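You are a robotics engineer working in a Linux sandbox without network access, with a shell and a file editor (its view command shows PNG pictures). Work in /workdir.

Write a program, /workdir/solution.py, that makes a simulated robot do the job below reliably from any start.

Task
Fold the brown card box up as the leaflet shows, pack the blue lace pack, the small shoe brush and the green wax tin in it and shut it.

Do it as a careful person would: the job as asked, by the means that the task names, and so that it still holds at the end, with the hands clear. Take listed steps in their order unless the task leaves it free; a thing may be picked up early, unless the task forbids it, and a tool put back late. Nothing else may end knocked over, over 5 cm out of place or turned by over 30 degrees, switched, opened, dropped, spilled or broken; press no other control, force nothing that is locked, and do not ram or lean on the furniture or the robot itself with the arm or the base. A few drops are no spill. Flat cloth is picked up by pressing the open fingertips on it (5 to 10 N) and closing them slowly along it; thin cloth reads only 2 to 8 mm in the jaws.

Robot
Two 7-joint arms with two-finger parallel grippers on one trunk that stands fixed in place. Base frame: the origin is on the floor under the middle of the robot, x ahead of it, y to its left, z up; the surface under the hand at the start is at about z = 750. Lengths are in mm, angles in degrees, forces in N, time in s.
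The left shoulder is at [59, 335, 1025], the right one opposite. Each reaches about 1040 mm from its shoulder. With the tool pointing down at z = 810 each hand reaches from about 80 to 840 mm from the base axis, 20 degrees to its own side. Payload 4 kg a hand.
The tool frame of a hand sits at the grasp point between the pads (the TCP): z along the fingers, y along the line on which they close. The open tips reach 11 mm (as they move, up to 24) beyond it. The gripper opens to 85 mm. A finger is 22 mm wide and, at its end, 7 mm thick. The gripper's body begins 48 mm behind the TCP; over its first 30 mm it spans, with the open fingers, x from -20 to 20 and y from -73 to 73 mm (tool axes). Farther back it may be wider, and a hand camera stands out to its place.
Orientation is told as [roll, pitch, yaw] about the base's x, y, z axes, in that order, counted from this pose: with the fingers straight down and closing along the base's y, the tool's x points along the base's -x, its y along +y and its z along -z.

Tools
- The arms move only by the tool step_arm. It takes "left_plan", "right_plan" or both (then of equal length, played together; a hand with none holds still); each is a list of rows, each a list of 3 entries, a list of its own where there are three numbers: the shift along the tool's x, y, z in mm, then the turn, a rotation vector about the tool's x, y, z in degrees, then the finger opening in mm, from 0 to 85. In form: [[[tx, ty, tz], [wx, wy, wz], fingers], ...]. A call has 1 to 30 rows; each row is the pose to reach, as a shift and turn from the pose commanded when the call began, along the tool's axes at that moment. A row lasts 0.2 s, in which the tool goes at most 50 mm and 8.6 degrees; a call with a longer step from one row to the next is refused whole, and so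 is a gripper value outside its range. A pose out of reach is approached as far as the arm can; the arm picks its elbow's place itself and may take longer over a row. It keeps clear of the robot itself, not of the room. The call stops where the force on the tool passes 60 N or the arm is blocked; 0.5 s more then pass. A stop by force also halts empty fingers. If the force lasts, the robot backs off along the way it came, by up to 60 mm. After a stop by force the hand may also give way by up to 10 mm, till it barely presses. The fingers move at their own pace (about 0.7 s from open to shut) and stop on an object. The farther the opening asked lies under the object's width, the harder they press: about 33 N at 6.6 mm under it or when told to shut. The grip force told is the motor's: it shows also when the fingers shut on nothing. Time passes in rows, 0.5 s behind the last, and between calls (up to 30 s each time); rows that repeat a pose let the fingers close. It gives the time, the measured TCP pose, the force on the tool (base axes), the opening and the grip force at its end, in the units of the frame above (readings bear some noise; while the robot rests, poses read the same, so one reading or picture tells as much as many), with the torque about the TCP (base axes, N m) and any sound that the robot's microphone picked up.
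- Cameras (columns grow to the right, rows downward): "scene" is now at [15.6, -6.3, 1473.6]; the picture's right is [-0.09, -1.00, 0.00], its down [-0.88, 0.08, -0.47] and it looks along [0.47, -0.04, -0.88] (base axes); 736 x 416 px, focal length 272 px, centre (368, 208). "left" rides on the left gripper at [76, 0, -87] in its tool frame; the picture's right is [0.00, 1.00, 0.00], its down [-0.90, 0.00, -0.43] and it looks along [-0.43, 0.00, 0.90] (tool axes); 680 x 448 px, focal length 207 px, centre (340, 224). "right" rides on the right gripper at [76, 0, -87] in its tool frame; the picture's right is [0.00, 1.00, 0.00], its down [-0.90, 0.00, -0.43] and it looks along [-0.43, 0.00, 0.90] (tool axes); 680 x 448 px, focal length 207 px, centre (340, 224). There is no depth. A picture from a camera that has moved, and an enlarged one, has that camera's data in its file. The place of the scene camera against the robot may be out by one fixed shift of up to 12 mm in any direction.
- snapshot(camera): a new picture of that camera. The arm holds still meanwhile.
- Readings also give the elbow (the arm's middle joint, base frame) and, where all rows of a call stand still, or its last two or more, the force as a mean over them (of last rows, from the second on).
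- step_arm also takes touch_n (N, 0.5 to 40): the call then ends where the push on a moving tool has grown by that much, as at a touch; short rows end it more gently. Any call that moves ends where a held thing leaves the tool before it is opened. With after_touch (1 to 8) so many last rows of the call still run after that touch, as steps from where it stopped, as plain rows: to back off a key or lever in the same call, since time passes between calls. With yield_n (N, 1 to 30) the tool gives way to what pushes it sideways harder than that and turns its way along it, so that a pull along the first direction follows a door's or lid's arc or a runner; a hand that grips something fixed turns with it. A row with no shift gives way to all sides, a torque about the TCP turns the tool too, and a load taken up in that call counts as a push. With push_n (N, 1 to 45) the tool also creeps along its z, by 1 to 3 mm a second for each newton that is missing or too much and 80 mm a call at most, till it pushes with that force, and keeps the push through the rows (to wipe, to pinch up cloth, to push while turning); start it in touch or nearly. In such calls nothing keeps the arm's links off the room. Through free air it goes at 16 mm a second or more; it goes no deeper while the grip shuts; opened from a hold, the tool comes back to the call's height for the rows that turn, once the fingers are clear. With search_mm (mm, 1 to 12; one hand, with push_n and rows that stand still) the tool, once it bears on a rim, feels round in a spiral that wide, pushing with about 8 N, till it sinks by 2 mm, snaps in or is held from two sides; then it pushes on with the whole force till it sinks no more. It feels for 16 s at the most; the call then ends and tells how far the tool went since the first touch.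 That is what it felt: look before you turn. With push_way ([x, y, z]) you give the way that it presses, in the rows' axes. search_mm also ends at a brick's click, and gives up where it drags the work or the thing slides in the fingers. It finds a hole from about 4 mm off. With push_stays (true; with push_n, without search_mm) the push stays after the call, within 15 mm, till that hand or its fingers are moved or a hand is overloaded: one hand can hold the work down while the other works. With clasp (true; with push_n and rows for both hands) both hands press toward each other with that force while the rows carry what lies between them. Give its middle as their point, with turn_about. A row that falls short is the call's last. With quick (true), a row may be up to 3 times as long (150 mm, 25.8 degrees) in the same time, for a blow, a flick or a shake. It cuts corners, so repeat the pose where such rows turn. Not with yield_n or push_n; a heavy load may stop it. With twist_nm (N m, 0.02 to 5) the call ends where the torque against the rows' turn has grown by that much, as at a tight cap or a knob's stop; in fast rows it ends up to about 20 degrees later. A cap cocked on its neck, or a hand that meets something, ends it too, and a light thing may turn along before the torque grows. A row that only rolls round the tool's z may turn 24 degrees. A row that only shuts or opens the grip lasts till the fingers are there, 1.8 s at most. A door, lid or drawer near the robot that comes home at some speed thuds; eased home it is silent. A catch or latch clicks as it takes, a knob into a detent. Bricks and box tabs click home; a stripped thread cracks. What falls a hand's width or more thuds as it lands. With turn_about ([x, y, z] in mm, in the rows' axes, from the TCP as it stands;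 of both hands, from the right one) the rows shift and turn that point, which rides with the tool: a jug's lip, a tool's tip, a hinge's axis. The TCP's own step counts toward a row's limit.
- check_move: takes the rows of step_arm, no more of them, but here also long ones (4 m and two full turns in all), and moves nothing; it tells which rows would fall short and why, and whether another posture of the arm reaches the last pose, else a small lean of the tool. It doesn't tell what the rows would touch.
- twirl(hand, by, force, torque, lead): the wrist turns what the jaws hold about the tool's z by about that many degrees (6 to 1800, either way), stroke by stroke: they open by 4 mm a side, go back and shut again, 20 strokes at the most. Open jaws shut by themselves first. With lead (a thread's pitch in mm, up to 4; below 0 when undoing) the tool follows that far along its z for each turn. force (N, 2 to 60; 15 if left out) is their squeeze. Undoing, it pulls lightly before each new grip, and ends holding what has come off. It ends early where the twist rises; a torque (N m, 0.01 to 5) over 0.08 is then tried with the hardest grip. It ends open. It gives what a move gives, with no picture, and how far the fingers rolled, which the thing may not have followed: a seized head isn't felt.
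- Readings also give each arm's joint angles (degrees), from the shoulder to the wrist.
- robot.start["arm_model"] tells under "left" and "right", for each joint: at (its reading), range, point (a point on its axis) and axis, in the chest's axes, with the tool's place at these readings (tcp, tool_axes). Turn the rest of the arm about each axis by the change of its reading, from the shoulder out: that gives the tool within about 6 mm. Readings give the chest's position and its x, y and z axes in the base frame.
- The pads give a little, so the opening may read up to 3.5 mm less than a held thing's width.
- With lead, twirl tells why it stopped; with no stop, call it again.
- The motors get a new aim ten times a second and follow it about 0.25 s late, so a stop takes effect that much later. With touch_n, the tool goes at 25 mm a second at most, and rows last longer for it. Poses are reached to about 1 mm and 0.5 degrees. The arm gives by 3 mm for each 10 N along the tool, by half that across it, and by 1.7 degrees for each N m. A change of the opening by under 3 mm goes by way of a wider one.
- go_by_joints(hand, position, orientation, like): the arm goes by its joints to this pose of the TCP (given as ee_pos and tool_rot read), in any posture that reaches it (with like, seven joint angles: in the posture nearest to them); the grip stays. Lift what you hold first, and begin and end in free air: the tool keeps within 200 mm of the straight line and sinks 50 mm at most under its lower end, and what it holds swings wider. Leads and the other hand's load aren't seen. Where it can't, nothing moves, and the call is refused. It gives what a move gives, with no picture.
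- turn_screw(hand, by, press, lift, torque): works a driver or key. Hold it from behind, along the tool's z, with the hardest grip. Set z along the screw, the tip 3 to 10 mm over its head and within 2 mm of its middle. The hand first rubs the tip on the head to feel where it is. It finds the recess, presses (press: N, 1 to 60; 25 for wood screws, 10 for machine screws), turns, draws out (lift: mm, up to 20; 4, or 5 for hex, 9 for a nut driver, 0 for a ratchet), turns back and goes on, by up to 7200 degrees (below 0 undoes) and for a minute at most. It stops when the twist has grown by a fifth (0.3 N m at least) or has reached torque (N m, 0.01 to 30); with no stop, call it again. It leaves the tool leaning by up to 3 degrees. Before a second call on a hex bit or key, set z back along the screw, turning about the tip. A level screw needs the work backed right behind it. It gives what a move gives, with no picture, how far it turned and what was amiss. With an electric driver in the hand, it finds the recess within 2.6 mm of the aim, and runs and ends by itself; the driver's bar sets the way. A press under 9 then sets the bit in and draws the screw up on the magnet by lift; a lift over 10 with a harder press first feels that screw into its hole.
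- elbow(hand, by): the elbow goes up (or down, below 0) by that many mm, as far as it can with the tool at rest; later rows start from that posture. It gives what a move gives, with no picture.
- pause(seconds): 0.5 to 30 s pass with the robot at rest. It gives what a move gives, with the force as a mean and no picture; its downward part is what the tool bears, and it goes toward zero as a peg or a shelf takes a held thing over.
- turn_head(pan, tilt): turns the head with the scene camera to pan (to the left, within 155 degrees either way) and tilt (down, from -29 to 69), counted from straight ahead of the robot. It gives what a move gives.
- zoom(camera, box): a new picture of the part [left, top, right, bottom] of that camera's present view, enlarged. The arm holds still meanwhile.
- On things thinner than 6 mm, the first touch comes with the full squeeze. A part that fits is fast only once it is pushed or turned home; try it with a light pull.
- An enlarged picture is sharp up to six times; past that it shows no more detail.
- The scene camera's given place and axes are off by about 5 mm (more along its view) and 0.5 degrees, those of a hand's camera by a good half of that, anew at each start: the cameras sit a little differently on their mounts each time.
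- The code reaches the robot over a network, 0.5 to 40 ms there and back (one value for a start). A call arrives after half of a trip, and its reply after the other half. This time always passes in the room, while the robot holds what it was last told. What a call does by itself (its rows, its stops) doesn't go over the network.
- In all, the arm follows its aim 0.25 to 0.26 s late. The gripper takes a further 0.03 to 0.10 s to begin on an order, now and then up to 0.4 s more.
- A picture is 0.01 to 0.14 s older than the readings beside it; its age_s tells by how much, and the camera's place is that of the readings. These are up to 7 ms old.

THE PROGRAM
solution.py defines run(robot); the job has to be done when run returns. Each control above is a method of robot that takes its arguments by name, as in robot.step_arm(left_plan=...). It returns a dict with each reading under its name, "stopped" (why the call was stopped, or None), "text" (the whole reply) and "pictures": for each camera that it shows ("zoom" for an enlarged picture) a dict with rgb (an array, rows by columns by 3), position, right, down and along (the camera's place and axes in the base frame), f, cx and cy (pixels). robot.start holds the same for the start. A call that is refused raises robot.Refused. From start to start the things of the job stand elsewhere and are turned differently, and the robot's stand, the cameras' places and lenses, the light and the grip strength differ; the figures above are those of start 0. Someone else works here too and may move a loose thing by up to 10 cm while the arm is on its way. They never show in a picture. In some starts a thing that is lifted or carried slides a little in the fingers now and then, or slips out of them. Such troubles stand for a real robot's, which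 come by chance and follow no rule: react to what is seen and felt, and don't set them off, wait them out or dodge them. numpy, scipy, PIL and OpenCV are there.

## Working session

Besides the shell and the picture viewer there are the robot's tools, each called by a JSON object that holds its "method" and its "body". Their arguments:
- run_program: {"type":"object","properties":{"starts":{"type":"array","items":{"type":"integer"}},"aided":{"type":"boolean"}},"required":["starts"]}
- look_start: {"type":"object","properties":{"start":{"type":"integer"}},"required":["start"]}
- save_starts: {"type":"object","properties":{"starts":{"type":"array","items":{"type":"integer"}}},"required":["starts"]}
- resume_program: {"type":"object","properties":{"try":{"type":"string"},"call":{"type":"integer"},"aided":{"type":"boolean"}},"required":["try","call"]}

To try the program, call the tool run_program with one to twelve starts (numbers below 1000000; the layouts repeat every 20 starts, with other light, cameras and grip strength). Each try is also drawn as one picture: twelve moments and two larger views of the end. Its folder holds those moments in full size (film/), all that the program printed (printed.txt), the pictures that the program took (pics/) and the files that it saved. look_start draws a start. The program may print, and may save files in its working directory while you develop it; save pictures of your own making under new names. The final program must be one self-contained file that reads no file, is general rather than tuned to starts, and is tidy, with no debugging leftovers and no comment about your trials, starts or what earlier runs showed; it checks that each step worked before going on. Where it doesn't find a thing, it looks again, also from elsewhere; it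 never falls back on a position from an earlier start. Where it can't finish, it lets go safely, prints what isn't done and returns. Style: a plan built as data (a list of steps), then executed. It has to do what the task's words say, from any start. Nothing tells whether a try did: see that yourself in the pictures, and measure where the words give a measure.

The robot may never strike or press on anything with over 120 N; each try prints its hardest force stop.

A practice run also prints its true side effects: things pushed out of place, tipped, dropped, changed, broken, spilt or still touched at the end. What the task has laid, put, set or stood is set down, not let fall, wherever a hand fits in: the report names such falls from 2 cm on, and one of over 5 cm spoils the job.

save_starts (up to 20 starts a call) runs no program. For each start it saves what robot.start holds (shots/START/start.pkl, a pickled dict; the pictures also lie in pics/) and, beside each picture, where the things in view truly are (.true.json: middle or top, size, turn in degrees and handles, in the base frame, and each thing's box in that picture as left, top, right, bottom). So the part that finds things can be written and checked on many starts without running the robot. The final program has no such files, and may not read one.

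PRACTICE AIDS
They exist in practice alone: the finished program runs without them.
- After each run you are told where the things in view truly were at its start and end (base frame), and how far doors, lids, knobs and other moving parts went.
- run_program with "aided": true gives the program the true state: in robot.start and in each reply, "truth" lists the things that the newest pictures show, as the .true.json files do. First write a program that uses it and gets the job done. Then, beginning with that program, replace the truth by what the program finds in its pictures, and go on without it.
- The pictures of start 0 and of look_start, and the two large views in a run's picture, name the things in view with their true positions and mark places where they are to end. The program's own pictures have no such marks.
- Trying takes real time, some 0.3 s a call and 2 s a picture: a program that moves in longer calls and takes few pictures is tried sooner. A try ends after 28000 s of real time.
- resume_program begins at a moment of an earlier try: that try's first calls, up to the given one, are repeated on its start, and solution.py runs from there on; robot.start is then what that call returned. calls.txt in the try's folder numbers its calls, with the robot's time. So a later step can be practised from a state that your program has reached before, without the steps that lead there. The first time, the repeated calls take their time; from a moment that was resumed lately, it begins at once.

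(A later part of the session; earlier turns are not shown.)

View /workdir/tmp/m1.png

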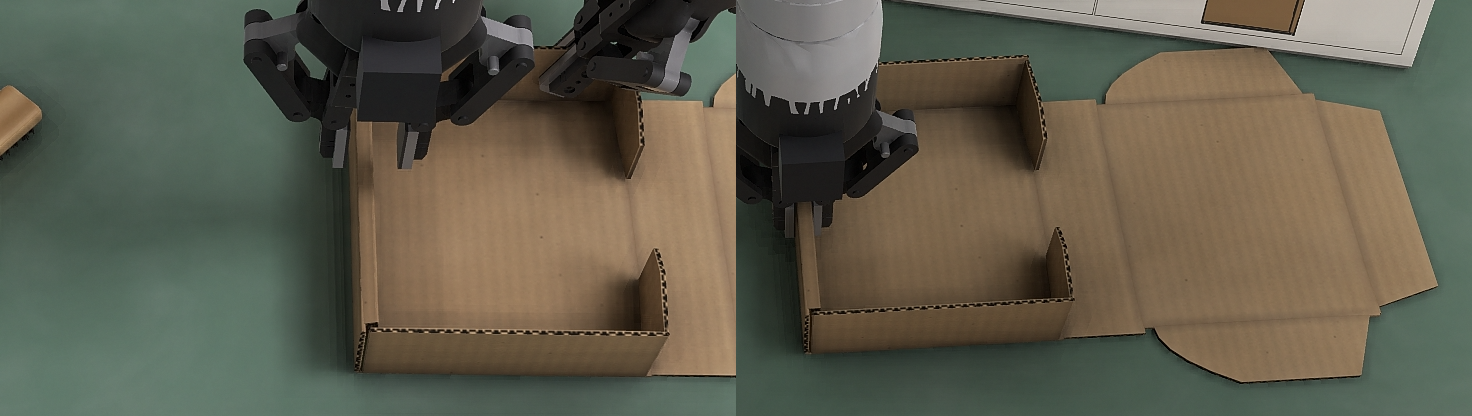

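```bash
cd /workdir/dev; ls; wc -l src/*; cat src/a_geom.py
```

```text
build.sh
debug.py
dry.py
dry2.py
e1.py
e2.py
e3.py
lib.py
mk.sh
mock.py
resume.sh
show.sh
src
src_033
st.py
sum.sh
tv.py
vis.py
x1.py
  176 src/a_geom.py
  350 src/b_sight.py
  214 src/c_arms.py
  164 src/d_job.py
  821 src/e_steps.py
 1725 total
"""Folds the card box, packs the three things in it and shuts it.

Millimetres and degrees throughout. Hand poses are written in the box's frame: its origin is on
the table under the middle of the box's floor, a points to the far side, b to the front wall.
"""
import math
import re
from collections import namedtuple

import cv2
import numpy as np
from scipy.ndimage import map_coordinates
from scipy.optimize import least_squares
from scipy.spatial.transform import Rotation

TABLE = 750.0
HANDS = ('left', 'right')
FAR, NEAR = 1, -1
FRONT, BACK = 1, -1


class Trouble(Exception):
    """A step did not go as it should."""


# ---------------------------------------------------------------------------------- geometry

def vec(*values):
    return np.array(values, float)


def unit(v):
    v = np.asarray(v, float)
    return v / np.linalg.norm(v)


def cos_sin(angle):
    return math.cos(math.radians(angle)), math.sin(math.radians(angle))


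def wrap(angle, period=360):
    return (angle + period / 2) % period - period / 2


def turned(axis, angle):
    x, y, z = unit(axis)
    c, s = cos_sin(angle)
    cross = np.array([[0, -z, y], [z, 0, -x], [-y, x, 0]])
    return np.eye(3) + s * cross + (1 - c) * cross @ cross


X, Y, UP = np.eye(3)


class Place(namedtuple('Place', 'x y yaw')):
    """A place and heading on the table."""

    @property
    def axes(self):
        return turned(UP, self.yaw)

    def to_base(self, points):
        return np.asarray(points, float) @ self.axes.T + (self.x, self.y, TABLE)

    def from_base(self, points):
        return (np.asarray(points, float) - (self.x, self.y, TABLE)) @ self.axes

    def distance(self, other):
        return math.hypot(self.x - other.x, self.y - other.y)

    def turn_to(self, other):
        return wrap(other.yaw - self.yaw)

    def sees(self, other):
        """Another place, in this one's frame."""
        return Place(*self.from_base((other.x, other.y, 0))[:2], self.turn_to(other))

    def toward(self, other, share):
        return Place(self.x + share * (other.x - self.x), self.y + share * (other.y - self.y),
                     self.yaw + share * self.turn_to(other))


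# ---------------------------------------------------------------------------------- the blank

CARD = 3.0
Panel = namedtuple('Panel', 'parent outward crease outline')
SIDE = {FAR: 'far side', NEAR: 'near side'}
WING = {FAR: 'far wing', NEAR: 'near wing'}
EAR = {(FAR, FRONT): 'far front ear', (NEAR, FRONT): 'near front ear',
       (FAR, BACK): 'far back ear', (NEAR, BACK): 'near back ear'}


def blank_panels():
    """Each panel's parent, the way it lies from it, its crease's offset and its flat outline."""
    def whole(half):
        return np.array(half + [(-a, b) for a, b in reversed(half)], float)

    panels = {
        'floor': Panel(None, None, 0, whole([(86.5, -76.5), (86.5, 76.5)])),
        'front wall': Panel('floor', Y, 76.5, whole([(88, 76.5), (88, 124.2)])),
        'wall top': Panel('front wall', Y, 124.2, whole([(84, 124.2), (84, 131.6)])),
        'inner wall': Panel('wall top', Y, 131.6, whole(
            [(83.6, 131.6), (81, 179), (65, 179), (63, 182), (33, 182), (31, 179)])),
        'back wall': Panel('floor', -Y, 76.5, whole([(86, -76.5), (86, -124.2)])),
        'lid': Panel('back wall', -Y, 124.2, whole([(82.5, -124.2), (82.5, -267.3)])),
        'flap': Panel('lid', -Y, 267.3, whole([(77, -267.3), (65.5, -306.5)])),
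    }
    for s in (FAR, NEAR):
        mirror = vec(s, 1)
        panels[SIDE[s]] = Panel('floor', s * X, 86.5, mirror * [
            (86.5, -74), (134.5, -74), (134.5, 74), (86.5, 74)])
        panels[EAR[s, FRONT]] = Panel(SIDE[s], Y, 74, mirror * [
            (90, 74), (133, 74), (133, 115), (123, 134.5), (90, 134.5)])
        panels[EAR[s, BACK]] = Panel(SIDE[s], -Y, 74, mirror * [
            (89.3, -74), (132.5, -74), (132.5, -108.5), (122.3, -127.7), (89.3, -127.7)])
        panels[WING[s]] = Panel('lid', s * X, 82.5, mirror * [
            (82.5, -130), (97, -137), (107, -147), (115, -160), (122, -174), (122, -245),
            (82.5, -260)])
    return panels


PANELS = blank_panels()
FLAT = {name: 0.0 for name in PANELS if name != 'floor'}


def fold_up(angles):
    """The turn and shift that take each panel from the flat blank to its folded place."""
    frames = {'floor': (np.eye(3), np.zeros(3))}
    for name, angle in ((name, angles[name]) for name in FLAT):
        panel = PANELS[name]
        axes, shift = frames[panel.parent]
        turn = turned((panel.outward[1], -panel.outward[0], 0), angle)
        pivot = panel.outward * panel.crease + UP * CARD / 2
        frames[name] = axes @ turn, shift + axes @ (pivot - turn @ pivot)
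    return frames


def at_height(points, height):
    return np.column_stack([points, np.full(len(points), float(height))])


def along_outline(outline, spacing, margin):
    """Points spread over an outline's edges, and the edges' directions there."""
    points, ways = [], []
    for start, end in zip(outline, np.roll(outline, -1, axis=0)):
        length = np.linalg.norm(end - start)
        way = (end - start) / length
        for d in np.arange(margin, length - margin + 0.01, spacing):
            points.append(start + d * way)
            ways.append(way)
    return np.array(points), np.array(ways)


RIMS = {name: along_outline(panel.outline, 4.0, 3.0) for name, panel in PANELS.items()}


def cut_edges(name):
    """The points of a panel's rim that lie on no crease."""
    points = RIMS[name][0]
    creases = [panel for other, panel in PANELS.items()
               if panel.parent and name in (other, panel.parent)]
    return points[np.all([np.abs(points @ panel.outward[:2] - panel.crease) > 1
                          for panel in creases], 0)]


CUT_EDGES = {name: cut_edges(name) for name in FLAT}


def slabs(place, angles, names=PANELS):
    """The corners of both faces of each panel, in the base frame."""
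    frames = fold_up(angles)
    for name in names:
        axes, shift = frames[name]
        yield [place.to_base(at_height(PANELS[name].outline, z) @ axes.T + shift)
               for z in (0, CARD)]
```

```bash
cd /workdir/dev; cat src/b_sight.py
```

```text
# ---------------------------------------------------------------------------------- pictures

CARD_TINT = (0.41, 0.14)
WHITE_TINT = (0.22, -0.16)


class View:
    """A picture whose colours are measured against the green of the table."""

    def __init__(self, picture, camera):
        self.camera = camera
        self.place = np.asarray(picture['position'], float)
        self.axes = np.column_stack([picture['right'], picture['down'], picture['along']])
        self.focal = picture['f']
        self.centre = vec(picture['cx'], picture['cy']) - 0.5
        rgb = cv2.GaussianBlur(np.asarray(picture['rgb'], np.float32), (0, 0), 0.6) + 1
        self.shape = rgb.shape[:2]
        red, green, blue = np.moveaxis(rgb, -1, 0)
        redness, yellowness = np.log(red / green), np.log(green / blue)
        greenish = (redness < -0.1) & (yellowness > 0.04) & (green > 25)
        if camera.green is None and greenish.mean() > 0.02:
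            camera.green = np.median(redness[greenish]), np.median(yellowness[greenish])
        table_red, table_yellow = camera.green or (-0.22, 0.16)
        self.red, self.yellow = redness - table_red, yellowness - table_yellow
        self.light = np.log(green)
        self.lit = green > 14
        self.table = self.lit & (np.hypot(self.red, self.yellow) < 0.14)
        self.card = self.lit & (np.hypot(self.red - CARD_TINT[0],
                                         self.yellow - CARD_TINT[1]) < 0.17)
        self.warmth = red - green * math.exp(table_red + CARD_TINT[0] / 2)

    def eye(self, mount=None):
        """The camera's true place and axes."""
        mount = self.camera.mount if mount is None else mount
        tilt = Rotation.from_rotvec(np.radians(mount[3:])).as_matrix()
        return self.place + self.axes @ mount[:3], self.axes @ tilt

    def project(self, points, mount=None):
        place, axes = self.eye(mount)
        local = (np.asarray(points, float) - place) @ axes
        return self.centre + self.focal * local[..., :2] / np.maximum(local[..., 2:], 1)

    def sample(self, layer, pixels, outside=0.0):
        return map_coordinates(layer.astype(np.float32, copy=False),
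                               [pixels[..., 1], pixels[..., 0]], order=1, cval=outside)

    def mm_per_pixel(self, point):
        return np.linalg.norm(np.asarray(point) - self.place) / self.focal

    def dark_lines(self, scale):
        """Where thin dark lines, as the card's cut edges are, run beside card."""
        disc = cv2.getStructuringElement(cv2.MORPH_ELLIPSE, (2 * round(3.5 / scale) + 1,) * 2)
        depth = cv2.morphologyEx(self.light, cv2.MORPH_BLACKHAT, disc)
        beside_card = cv2.dilate(self.card.astype(np.uint8), disc)
        lines = np.clip(2.5 * depth - 0.3, 0, 1) * beside_card
        return cv2.GaussianBlur(lines, (0, 0), 1.2 / scale)

    def onto_plane(self, points, height):
        """Where points seem to lie on a level plane."""
        place = self.eye()[0]
        share = (TABLE + height - place[2]) / (points[..., 2:] - place[2])
        return (place + share * (points - place))[..., :2]

    def plan(self, layer, corner, size, cell, height, outside=0.0):
        """A layer seen from above on a level plane; rows go along y and columns along x."""
        x, y = np.meshgrid(corner[0] + cell * np.arange(size[0]),
                           corner[1] + cell * np.arange(size[1]))
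        pixels = self.project(np.stack([x, y, np.full_like(x, TABLE + height, float)], -1))
        return self.sample(layer, pixels, outside)


class Camera:
    """What is learnt about one camera: the error of its mount and its colour cast."""

    def __init__(self, slack):
        self.slack = np.repeat(slack, 3)
        self.mount = np.zeros(6)
        self.green = None


def silhouette(shape, solids, to_pixels):
    mask = np.zeros(shape, np.uint8)
    for faces in solids:
        corners = np.clip(to_pixels(np.vstack(faces)), -5000, 5000)
        hull = cv2.convexHull(np.round(corners * 16).astype(np.int32))
        cv2.fillConvexPoly(mask, hull, 1, cv2.LINE_8, 4)
    return mask


# ---------------------------------------------------------------------------------- the box

def search_box(view, angles, guess, reach, turns):
    """The place within reach of the guess where the box's shape best covers the card seen."""
    cell, half = 4.0, 430
    evidence = cv2.GaussianBlur(view.card.astype(np.float32) - view.table, (0, 0),
                                0.5 * cell / view.mm_per_pixel(guess.to_base((0, 0, 0))))
    centre = vec(guess.x, guess.y)
    cells = int(2 * half / cell)
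    size = cells + int(2 * reach / cell)
    ground = view.plan(evidence, centre - half - reach, (size, size), cell, CARD)
    best = (-np.inf, guess)
    for yaw in guess.yaw + np.asarray(turns, float):
        shape = silhouette((cells, cells), slabs(guess._replace(yaw=yaw), angles),
                           lambda p: (view.onto_plane(p, CARD) - centre + half) / cell)
        halo = cv2.dilate(shape, np.ones((9, 9), np.uint8))
        template = 2 * shape.astype(np.float32) - halo
        scores = cv2.matchTemplate(ground, template, cv2.TM_CCORR) / shape.sum()
        _, score, _, cell_at = cv2.minMaxLoc(scores)
        if score > best[0]:
            best = score, Place(*(centre - reach + cell * np.array(cell_at)), yaw)
    return best[1]


def rim_points(marks, place, angles):
    """Base-frame places of points that ride on panels, given as {panel: flat points}."""
    frames = fold_up(angles)
    return place.to_base(np.vstack([points @ frames[name][0].T + frames[name][1]
                                    for name, points in marks.items()]))


def outline_marks(view, place, angles):
    """Points on the rims of the faces in view that bound the box, with their outward normals."""
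    shape = silhouette(view.shape, slabs(place, angles), view.project)
    eye = place.from_base(view.eye()[0])
    gap = 2 + CARD / view.mm_per_pixel(place.to_base((0, 0, 0)))
    marks, normals = {}, []
    for name, (axes, shift) in fold_up(angles).items():
        points, ways = RIMS[name]
        middle = np.append(points.mean(0), 0)
        facing = unit(eye - axes @ middle - shift) @ axes[:, 2]
        rim = at_height(points, CARD * (facing > 0))
        pixels, ahead, inside = (view.project(place.to_base(flat @ axes.T + shift))
                                 for flat in (rim, rim + at_height(ways, 0), middle))
        normal = (ahead - pixels)[:, ::-1] * (1, -1)
        normal /= np.linalg.norm(normal, axis=1)[:, None] + 1e-9
        depth = ((pixels - inside) * normal).sum(1)
        normal *= np.sign(depth)[:, None]
        bare = np.all([view.sample(shape, pixels + d * normal, 1) < 0.5
                       for d in (gap, gap + 3)], 0) & (np.abs(depth) > 2.5)
        marks[name] = rim[bare]
        normals.append(normal[bare])
    return marks, np.vstack(normals)


def find_edges(view, pixels, normals, reach, gap):
    """How far out along each normal the card's face ends with the table behind; else nan."""
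    behind = 2 * round(gap)
    steps = np.arange(-reach - 3, reach + behind / 2 + 2.01, 0.5)
    line = pixels[:, None] + steps[:, None] * normals[:, None]
    warmth = view.sample(view.warmth, line)
    card, table = (view.sample(layer, line) > 0.5 for layer in (view.card, view.table))
    k = np.arange(6, len(steps) - behind - 3)
    level = 0.36 * np.maximum(warmth[:, k - 4], warmth[:, k - 6])
    before, after = warmth[:, k] - level, warmth[:, k + 1] - level
    edge = (before > 0) & (after <= 0) & card[:, k - 4] & table[:, k + behind + 3]
    spots = steps[k] + 0.5 * before / np.maximum(before - after, 1e-6)
    nearest = np.argmin(np.where(edge, np.abs(steps[k]), np.inf), axis=1)
    return np.where(edge.any(1), spots[np.arange(len(pixels)), nearest], np.nan)


def agreement(view, place, angles):
    """Near 1 if there is card just inside the box's outline and table just outside, else less."""
    shape = silhouette(view.shape, slabs(place, angles), view.project)
    margin = max(1.5, 3 / view.mm_per_pixel(place.to_base((0, 0, 0))))
    fitting = misfitting = 0.0
    for side, expected, other in ((shape, view.card, view.table),
                                  (1 - shape, view.table, view.card)):
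        depth = cv2.distanceTransform(side, cv2.DIST_L2, 3)
        band = (depth > margin) & (depth <= 2 * margin + 1)
        fitting += expected[band].sum() / max(band.sum(), 1)
        misfitting += other[band].sum() / max(band.sum(), 1)
    return (fitting - misfitting) / max(fitting + misfitting, 0.9)


Fit = namedtuple('Fit', 'agreement place angles')


def fit_box(views, place, angles, free=(), cameras=(), reaches=(14, 7, 3, 2)):
    """Draws the box's outline onto the edges seen.

    Besides the place, the angles of the free panels and the mounts of the given cameras are
    adjusted.
    """
    start = np.concatenate([place, [angles[name] for name in free],
                            np.zeros(len(views) + 6 * len(cameras))])
    slack = np.concatenate([(30, 30, 10), np.full(len(free), 6.0), np.full(len(views), 0.3),
                            *[camera.slack for camera in cameras]])
    cuts = np.cumsum([3, len(free), len(views)])

    def unpack(values):
        spot, folds, blooms, mounts = np.split(values, cuts)
        return (Place(*spot), {**angles, **dict(zip(free, folds))}, blooms,
                dict(zip(cameras, mounts.reshape(-1, 6))))

    def misfit(values, sightings):
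        spot, folds, blooms, mounts = unpack(values)
        parts = [((view.project(rim_points(marks, spot, folds), mounts.get(view.camera)) - edges)
                  * normals).sum(1) + bloom
                 for view, bloom, (marks, normals, edges) in zip(views, blooms, sightings)]
        return np.concatenate(parts + [(values - start) / slack])

    values = np.concatenate([start[:cuts[-1]], *[camera.mount for camera in cameras]])
    for reach in reaches:
        spot, folds, _, _ = unpack(values)
        sightings = []
        for view in views:
            scale = view.mm_per_pixel(spot.to_base((0, 0, 0)))
            marks, normals = outline_marks(view, spot, folds)
            pixels = view.project(rim_points(marks, spot, folds))
            offsets = find_edges(view, pixels, normals, max(2, round(reach / scale)),
                                 2 + CARD / scale)
            hit = np.isfinite(offsets)
            keep = np.split(hit, np.cumsum([len(points) for points in marks.values()]))
            sightings.append(({name: marks[name][k] for name, k in zip(marks, keep)},
                              normals[hit], (pixels + offsets[:, None] * normals)[hit]))
        values = least_squares(misfit, values, args=(sightings,), loss='cauchy', max_nfev=8,
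                               f_scale=max(0.7, reach / 4), x_scale=slack).x
        for camera, mount in unpack(values)[3].items():
            camera.mount = mount
    spot, folds, _, _ = unpack(values)
    return Fit(min(agreement(view, spot, folds) for view in views), spot, folds)


def read_fold(view, place, angles, name, candidates, unknown=()):
    """The angle of a crease that best explains both the card and the dark cut edges seen."""
    scale = view.mm_per_pixel(place.to_base((0, 0, 0)))
    evidence = view.card.astype(np.float32) - view.table
    known = [part for part in PANELS if part not in unknown]
    moving = [name]
    for part in known:
        if PANELS[part].parent in moving:
            moving.append(part)
    marks = {part: at_height(CUT_EDGES[part], CARD / 2) for part in moving}
    cuts = view.dark_lines(scale)
    scores = []
    for angle in candidates:
        trial = {**angles, name: angle}
        shape = silhouette(view.shape, slabs(place, trial, known), view.project)
        on_cuts = view.sample(cuts, view.project(rim_points(marks, place, trial)))
        scores.append(evidence[shape > 0].sum() * scale ** 2 + 30 * on_cuts.sum())
    return float(candidates[int(np.argmax(scores))])


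def read_box(view, place, angles, ranges):
    """Fits the box from a guess of its place, and reads creases within their ranges of angles."""
    free = ('back wall', 'lid') if angles['back wall'] > 10 else ()
    for _ in range(2):
        for k, (name, (low, high)) in enumerate(ranges.items()):
            angles = {**angles, name: read_fold(view, place, angles, name,
                                                range(low, high + 1, 2), list(ranges)[k + 1:])}
        fit = fit_box([view], place, angles, free)
        place, angles = fit.place, fit.angles
    return fit


# ---------------------------------------------------------------------------------- the things

Item = namedtuple('Item', 'name length width height sure spot')
LACES = Item('blue lace pack', 80, 40, 19, 0.35, Place(-28, 22, 0))
BRUSH = Item('small shoe brush', 85, 28, 21, 0.7, Place(-27, -34, 0))
TIN = Item('green wax tin', 52, 52, 20, 0.2, Place(46, 0, 0))
ITEMS = (LACES, BRUSH, TIN)


def footprint(item, margin=0.0):
    """Points round an item that lies along x."""
    half = vec(item.length, item.width) / 2 + margin
    if item is TIN:
        return half * [cos_sin(angle) for angle in range(0, 360, 30)]
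    return half * [(1, -1), (1, 0), (1, 1), (0, 1), (-1, 1), (-1, 0), (-1, -1), (0, -1)]


def plan_round(view, layers, low, high, cell, margin, height):
    """Plans of the layers that cover the area between two corners, and a margin of cells."""
    blur = 0.4 * cell / view.mm_per_pixel((*np.add(low, high) / 2, TABLE))
    size = np.subtract(high, low) // cell + 2 * margin + 1
    return [view.plan(cv2.GaussianBlur(layer.astype(np.float32), (0, 0), blur),
                      np.subtract(low, margin * cell), size, cell, height) for layer in layers]


def mean_under(plan, mask):
    return cv2.matchTemplate(plan, (mask / mask.sum()).astype(np.float32), cv2.TM_CCORR)


def find_bar(view, item, layer, height, low, high):
    """Where the layer is strong over the item's rectangle and weak on each side of it."""
    cell, margin = 2.0, 30
    alike, bare = plan_round(view, (layer, view.table | view.card), low, high, cell, margin, height)
    y, x = cell * np.mgrid[-margin:margin + 1, -margin:margin + 1]

    def best_at(yaw):
        c, s = cos_sin(yaw)
        along, across = c * x + s * y, c * y - s * x
        past_end, past_side = np.abs(along) - item.length / 2, np.abs(across) - item.width / 2
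        beyond, ends = np.maximum(past_end, past_side), past_end > past_side
        border = np.clip((6 - np.abs(beyond - 7)) / cell, 0, 1)
        around = np.array([mean_under(alike, border * side) for side in (
            ends & (along > 0), ends & (along < 0), ~ends & (across > 0), ~ends & (across < 0))])
        inside = mean_under(alike, np.clip(0.5 - beyond / cell, 0, 1))
        scores = ((inside - (around.max(0) + around.mean(0)) / 2)
                  * np.minimum(2.5 * mean_under(bare, border), 1))
        _, score, _, cell_at = cv2.minMaxLoc(scores)
        return score, Place(*(low + cell * np.array(cell_at)), yaw)

    rough = max(map(best_at, range(-90, 90, 12)))[1]
    return max(map(best_at, rough.yaw + np.arange(-8, 8.1, 2)))


def find_ring(view, height, low, high):
    """Where the tin's pale ring, with green round it, is whole."""
    cell, margin, radius = 1.0, 27, 20.7
    green = view.lit & (view.red < 0.2) & (view.yellow > -0.2)
    light, green = plan_round(view, (view.light, green), low, high, cell, margin, height)
    lines = cv2.morphologyEx(light, cv2.MORPH_TOPHAT, np.ones((7, 7)))
    lines = np.clip(4 * lines - 0.2, 0, 1)
    y, x = cell * np.mgrid[-margin:margin + 1, -margin:margin + 1]
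    off = np.hypot(x, y) - radius
    sector = np.degrees(np.arctan2(y, x)) // 45 % 8
    arcs = np.sort([mean_under(lines, np.clip(1.5 - np.abs(off), 0, 1) * (sector == k))
                    for k in range(8)], axis=0)
    rim = (off > 3) & (off < 5.5)
    scores = (arcs[1:5].mean(0) - mean_under(lines, rim)) * mean_under(green, rim)
    _, score, _, cell_at = cv2.minMaxLoc(scores)
    return score, Place(*(low + cell * np.array(cell_at)), 0.0)


def find_item(view, item, ground, low, high):
    """How sure the item is seen between two corners, lying at that height, and its place."""
    top = ground + item.height
    if item is TIN:
        return find_ring(view, top, low, high)
    if item is LACES:
        blue = (view.yellow < -0.38) & (view.red < 0.05)
        return find_bar(view, item, blue, top - item.height / 2, low, high)
    usual = np.percentile(view.warmth[view.card], 90) if view.card.any() else 1.0
    wood = np.clip(view.warmth / usual, 0, 1.5) * (view.red > 0.25)
    return find_bar(view, item, wood, top - 4, low, high)


def leaflet_foot(view):
    """Points on the table where the white leaflet, or the wall behind, begins."""
    cell, corner = 4.0, vec(400, -360)
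    white = view.lit & (np.hypot(view.red - WHITE_TINT[0], view.yellow - WHITE_TINT[1]) < 0.13)
    white &= view.light > np.median(view.light[view.table])
    ground = view.plan(white, corner, (125, 160), cell, 0) > 0.5
    solid = cv2.morphologyEx(ground.astype(np.uint8), cv2.MORPH_CLOSE, np.ones((3, 3)))
    solid = cv2.morphologyEx(solid, cv2.MORPH_OPEN, np.ones((5, 9)))
    solid[:, -1] = 1
    return corner + cell * np.column_stack([solid.argmax(1), np.arange(len(solid))])
```

```bash
cd /workdir/dev; cat src/c_arms.py src/d_job.py
```

```text
# ---------------------------------------------------------------------------------- the arms

DOWN = np.diag([-1.0, 1.0, -1.0])
SHUT_TIP = vec(0, 0, 24.2)
ROOM = Place(0.0, 0.0, 0.0)


class Pose(namedtuple('Pose', 'point axes width')):
    """The place and axes of a hand's grasp point, and its opening."""

    @property
    def tip(self):
        return self.point + self.axes @ SHUT_TIP

    def opened(self, width):
        return self._replace(width=width)

    def shifted(self, a=0.0, b=0.0, z=0.0):
        return self._replace(point=self.point + (a, b, z))

    def backed(self, distance):
        return self._replace(point=self.point - distance * self.axes[:, 2])

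    def swung(self, axis, angle, pivot):
        turn = turned(axis, angle)
        return Pose(pivot + turn @ (self.point - pivot), turn @ self.axes, self.width)

    def in_base(self, place):
        return Pose(place.to_base(self.point), place.axes @ self.axes, self.width)

    def in_frame(self, place):
        return Pose(place.from_base(self.point), place.axes.T @ self.axes, self.width)

    def turn_to(self, other):
        return Rotation.from_matrix(self.axes.T @ other.axes).as_rotvec()

    def toward(self, other, share):
        axes = self.axes @ Rotation.from_rotvec(share * self.turn_to(other)).as_matrix()
        return pose(self.tip + share * (other.tip - self.tip), axes, other.width)


def pose(point, axes, width=0.0, at=SHUT_TIP):
    """The pose that puts a point of the hand, the shut fingertips by default, at that point."""
    return Pose(vec(*point) - axes @ vec(*at), axes, width)


def leaning(yaw=0, lean=0, toward=0):
    """Axes of a hand that is turned by yaw and whose body leans toward that bearing."""
    c, s = cos_sin(toward)
    return turned((-s, c, 0), lean) @ turned(UP, yaw) @ DOWN


def pointing(fingers, camera_side):
    z = unit(fingers)
    x = unit(camera_side - z * (camera_side @ z))
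    return np.column_stack([x, np.cross(z, x), z])


def fingertip(width, x=0.0, y=0.0):
    """A point level with the fingers' ends, which draw back as they open."""
    return x, y, math.sqrt(57.5 ** 2 - (width / 2 - 5.5) ** 2) - 33


FINGER_END = np.array([(x, y, 0) for x in (-11, 11) for y in (-6.5, 6.5)]
                      + [(x, y, -8) for x in (-7, 7) for y in (-13, 13)], float)


def bearing_on(point, normal, axes, gap=0.0):
    """The pose in which the shut fingers bear on the face through a point."""
    return pose(point + normal * (gap - (FINGER_END @ axes.T @ normal).min()), axes)


class Arms:
    """Moves the hands and keeps track of what they were told, hold and hear."""

    def __init__(self, robot):
        self.robot = robot
        self.reading = robot.start
        self.aim = {hand: self.measured(hand) for hand in HANDS}
        self.least_width = {}
        self.clicks = 0

    def call(self, name, **arguments):
        try:
            reply = getattr(self.robot, name)(**arguments)
        except self.robot.Refused as refusal:
            raise Trouble(f'{name} was refused: {refusal}') from refusal
        if 'left_ee_pos' in reply:
            self.reading = reply
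        for sounds in re.findall(r'heard: (.*)', reply.get('text', '')):
            self.clicks += sounds.count('click')
        return reply

    def measured(self, hand):
        turn = Rotation.from_euler('xyz', self.reading[f'{hand}_tool_rot'], degrees=True)
        return Pose(vec(*self.reading[f'{hand}_ee_pos']), turn.as_matrix() @ DOWN,
                    float(np.clip(self.width(hand), 0, 85)))

    def width(self, hand):
        return self.reading[f'{hand}_width']

    def force(self, hand):
        return vec(*self.reading[f'{hand}_wrist_force'])

    def pause(self, seconds):
        self.call('pause', seconds=seconds)

    def spread(self, ways, step, turn):
        """Rows that take the hands through their ways in step with each other."""
        rows, last = [], self.aim
        for k in range(max(map(len, ways.values()))):
            goal = {hand: way[min(k, len(way) - 1)] for hand, way in ways.items()}
            count = max(1, *(math.ceil(max(
                np.linalg.norm(goal[hand].point - last[hand].point) / step,
                np.degrees(np.linalg.norm(last[hand].turn_to(goal[hand]))) / turn) - 1e-6)
                for hand in goal))
            rows += [{hand: last[hand].toward(goal[hand], n / count) for hand in goal}
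                     for n in range(1, count + 1)]
            last = goal
        return rows

    def play(self, rows, **options):
        plans = {}
        for hand in rows[0]:
            aim = self.aim[hand]
            plans[f'{hand}_plan'] = [
                [((row[hand].point - aim.point) @ aim.axes).tolist(),
                 np.degrees(aim.turn_to(row[hand])).tolist(), float(row[hand].width)]
                for row in rows]
        stop = self.call('step_arm', **plans, **options)['stopped']
        if stop:
            widths = {hand: aim.width for hand, aim in {**self.aim, **rows[-1]}.items()}
            self.aim = {hand: self.measured(hand).opened(widths[hand]) for hand in HANDS}
        else:
            self.aim.update(rows[-1])
        return stop

    def go(self, place, left=None, right=None, step=35, turn=8, rest=0, touch=None):
        """Leads the hands through poses given in a place's frame; tells if a touch ended it."""
        ways = {hand: [p.in_base(place) for p in (way if isinstance(way, list) else [way])]
                for hand, way in zip(HANDS, (left, right)) if way is not None}
        rows = self.spread(ways, step, turn)
        rows += rows[-1:] * rest
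        while rows:
            told = dict(self.aim)
            stop = self.play(rows[:30], **({'touch_n': touch} if touch else {}))
            self.check_grips(stop or '')
            if not stop:
                rows = rows[30:]
            elif 'left the tool' in stop:
                done = int(re.search(r'row (\d+)', stop).group(1))
                rows = [{**told, **row} for row in rows[min(max(done - 1, 1), len(rows) - 1):]]
            elif touch and 'changed' in stop:
                return True
            else:
                raise Trouble(stop)
        for hand in ways:
            short = np.linalg.norm(self.measured(hand).point - self.aim[hand].point)
            if short > 14 and np.linalg.norm(self.force(hand)) < 10:
                raise Trouble(f'the {hand} hand fell {short:.0f} mm short')
        return False

    def check_grips(self, stop):
        for hand, least in self.least_width.items():
            if self.width(hand) < least or ('left the tool' in stop and f'{hand} hand' in stop):
                raise Trouble(f'the {hand} hand lost its hold')

    def settle(self, hand):
        """In free air, takes the hand's measured pose as the one that later moves start from."""
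        if np.linalg.norm(self.force(hand)) < 3:
            self.aim[hand] = self.measured(hand).opened(self.aim[hand].width)

    def swing(self, hand, goal, joints):
        """Goes by the joints to a base-frame pose, in the posture nearest to these angles."""
        orientation = Rotation.from_matrix(goal.axes @ DOWN).as_euler('xyz', degrees=True)
        stop = self.call('go_by_joints', hand=hand, position=goal.point.tolist(),
                         orientation=orientation.tolist(), like=list(joints))['stopped']
        self.aim[hand] = (self.measured(hand) if stop else goal).opened(self.aim[hand].width)
        if stop:
            raise Trouble(stop)


class Eyes:
    """Takes pictures."""

    def __init__(self, arms):
        self.arms = arms
        self.cameras = {'scene': Camera((9, 0.5)), 'left': Camera((2.5, 0.3)),
                        'right': Camera((2.5, 0.3))}
        self.overview = None

    def snapshot(self, name):
        return View(self.arms.call('snapshot', camera=name)['pictures'][name], self.cameras[name])

    def face_table(self):
        self.arms.call('turn_head', pan=0, tilt=62)
        self.overview = self.snapshot('scene')

    def zoom(self, points, margin):
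        """An enlarged scene picture of these points and a margin round them."""
        pixels = self.overview.project(points)
        full = vec(*self.overview.shape[::-1])
        low, high = pixels.min(0), pixels.max(0)
        room = 2 * margin / self.overview.mm_per_pixel(np.mean(points, axis=0))
        size = full * min(1, ((high - low + room) / full).max())
        corner = np.clip((low + high - size) / 2, 0, full - size)
        box = [int(round(edge)) for edge in (*corner, *(corner + size))]
        picture = self.arms.call('zoom', camera='scene', box=box)['pictures']['zoom']
        return View(picture, self.cameras['scene'])

    def zoom_on_box(self, place, folds, margin=25):
        return self.zoom(np.vstack([np.vstack(faces) for faces in slabs(place, folds)]), margin)


# ---------------------------------------------------------------------------------- the job

Stance = namedtuple('Stance', 'hand waiting joints')
LEFT_FOR_SIDES = Stance('left', pose((0, 240, 170), leaning(20, 15, 90)),
                        (0, 25, -15, 95, 0, 60, 140))
LEFT_FOR_WALLS = Stance('left', pose((0, 240, 170), leaning(180, 15, 90)),
                        (32, 24, 15, 103, -15, 52, -8))
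LEFT_FOR_LID = Stance('left', pose((0, 150, 170), leaning(180, 30, 90)),
                      (10, 24, 0, 114, -60, 48, 30))
RIGHT_FOR_SIDES = Stance('right', pose((0, -220, 260), leaning(-90, 15, 270)),
                         (-50, 20, -45, 95, 0, 72, 100))
RIGHT_FOR_LID = Stance('right', pose((0, -290, 245), leaning(180, 40, 270)),
                       (-45, 40, -40, 95, 30, 60, -20))
TABLE_AREA = vec(160, -60), vec(760, 470)
FLOOR_AREA = vec(*[(a, b, 0) for a in (-65, 65) for b in (-60, 60)])


class Job:
    """The robot, and what is known of the box and of the things round it."""

    def __init__(self, robot):
        self.arms = Arms(robot)
        self.eyes = Eyes(self.arms)
        self.box = None
        self.folds = dict(FLAT)
        self.loose = {}
        self.leaflet = None
        self.stances = {}
        self.holds = {}

    # ------------------------------------------------------------------------------ moving

    def go(self, **ways):
        """Moves the hands through poses given in the box's frame."""
        return self.arms.go(self.box, **ways)

    def aimed(self, hand):
        return self.arms.aim[hand].in_frame(self.box)

    def hover(self, hand, way):
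        """Moves a hand through free air and lets it come to rest."""
        self.go(**{hand: way}, step=45, rest=1)
        self.arms.settle(hand)

    def park(self, *hands):
        for hand in hands:
            self.release(hand)
        ways = {hand: self.stances[hand].waiting for hand in hands}
        if any(np.linalg.norm(way.point - self.aimed(hand).point) > 20
               for hand, way in ways.items()):
            self.go(**ways, step=45)

    def take_stance(self, stance):
        """Brings an arm into the posture from which it works in the steps that follow."""
        if self.stances[stance.hand] is not stance:
            self.park(stance.hand)
            self.arms.swing(stance.hand, stance.waiting.in_base(self.box), stance.joints)
            self.stances[stance.hand] = stance

    def hold(self, hand, name, way_out, least_width=None):
        """Notes that a hand holds the box, and how it gets away from there."""
        self.holds[hand] = name, way_out
        if least_width is not None:
            self.arms.least_width[hand] = least_width

    def holding(self, hand):
        return self.holds.get(hand, (None,))[0]

    def release(self, hand):
        self.arms.least_width.pop(hand, None)
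        if hand in self.holds:
            self.holds.pop(hand)[1](self, hand)

    def let_go(self):
        """From anywhere: the hands open a little, draw back along their fingers and park."""
        self.arms.least_width.clear()
        self.holds.clear()
        for hand in self.stances:
            now = self.arms.measured(hand).in_frame(ROOM)
            if now.tip[2] < 165:
                loose = now.opened(min(85, now.width + 10))
                self.arms.go(ROOM, **{hand: [loose, loose, loose.backed(15)]}, step=8)
                self.arms.go(ROOM, **{hand: [loose.backed(70), loose.backed(70).shifted(z=50)]})
        if self.box:
            self.park(*self.stances)

    # ------------------------------------------------------------------------------ looking

    def look(self, ranges=None):
        """Finds the box again, and reads the creases for which a range of angles is given."""
        def fit_from(place):
            view = self.eyes.zoom_on_box(place, self.folds)
            return read_box(view, place, self.folds, ranges or {})

        fit = fit_from(self.box)
        if fit.agreement < 0.85:
            view = self.eyes.zoom_on_box(self.box, self.folds, margin=140)
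            found = search_box(view, fit.angles, self.box, 140, range(-45, 46, 3))
            fit = max(fit, fit_from(found), key=lambda fit: fit.agreement)
        if fit.agreement < 0.6:
            raise Trouble('the box is not to be seen')
        self.box, self.folds = fit.place, fit.angles

    def expect(self, least, *names):
        """Complains of any of these creases that stands at less than that angle."""
        for name in names:
            if self.folds[name] < least:
                raise Trouble(f'the {name} stands at only {self.folds[name]:.0f} degrees')

    def see_loose_things(self):
        """Notes where the things that are still on the table lie."""
        view = self.eyes.zoom(at_height(np.array(TABLE_AREA), TABLE), 30)
        sightings = {item: find_item(view, item, 0, *TABLE_AREA) for item in ITEMS}
        self.loose = {item: place for item, (score, place) in sightings.items()
                      if score > item.sure and not in_box(self.box, place)}

    def see_packed(self, *items):
        """The places, in the box's frame, of those of these things that are seen in the box."""
        floor = self.box.to_base(FLOOR_AREA)
        view = self.eyes.zoom(floor, 60)
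        sightings = {item: find_item(view, item, CARD, floor.min(0)[:2], floor.max(0)[:2])
                     for item in items}
        return {item: self.box.sees(place) for item, (score, place) in sightings.items()
                if score > 0.3 and in_box(self.box, place)}

    # ------------------------------------------------------------------------------ room to work

    def loose_points(self, but=None):
        return [point for item, place in self.loose.items() if item is not but
                for point in place.to_base(at_height(footprint(item), 0))]

    def leaflet_at(self, low, high):
        """How far ahead the leaflet begins between these two y."""
        x, y = self.leaflet.T
        return x[(y > low) & (y < high)].min(initial=900)

    def work_place(self, ahead, beside, y_range=(-195, -120), x_most=430, yaw=0):
        """A place for the box that leaves this much room to the leaflet and the loose things."""
        nearest = min((point[1] for point in self.loose_points()), default=np.inf)
        y = float(np.clip(nearest - beside, *y_range))
        return Place(min(x_most, self.leaflet_at(y - 250, y + 130) - ahead), y, yaw)

    def clearest_path(self, goal):
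        """Places through which the box gets to the goal with most room round it."""
        obstacles = np.vstack([at_height(self.leaflet[::3], TABLE), *self.loose_points()])
        corners = np.vstack([faces[0] for faces in slabs(ROOM, self.folds)])
        outline = cv2.convexHull(corners[:, :2].astype(np.float32))

        def room(path):
            places = [start.toward(end, share) for start, end in zip([self.box] + path, path)
                      for share in np.linspace(0.2, 1, 5)]
            return min(25, *(-cv2.pointPolygonTest(outline, (float(a), float(b)), True)
                             for place in places for a, b, _ in place.from_base(obstacles)))

        middle = self.box.toward(goal, 0.5)
        return max([[goal], [self.box._replace(yaw=goal.yaw), goal],
                    [goal._replace(yaw=self.box.yaw), goal],
                    [middle._replace(x=middle.x - 50, y=middle.y - 30), goal]], key=room)


def in_box(box, place):
    return bool(np.all(np.abs(box.sees(place)[:2]) < (80, 70)))
```

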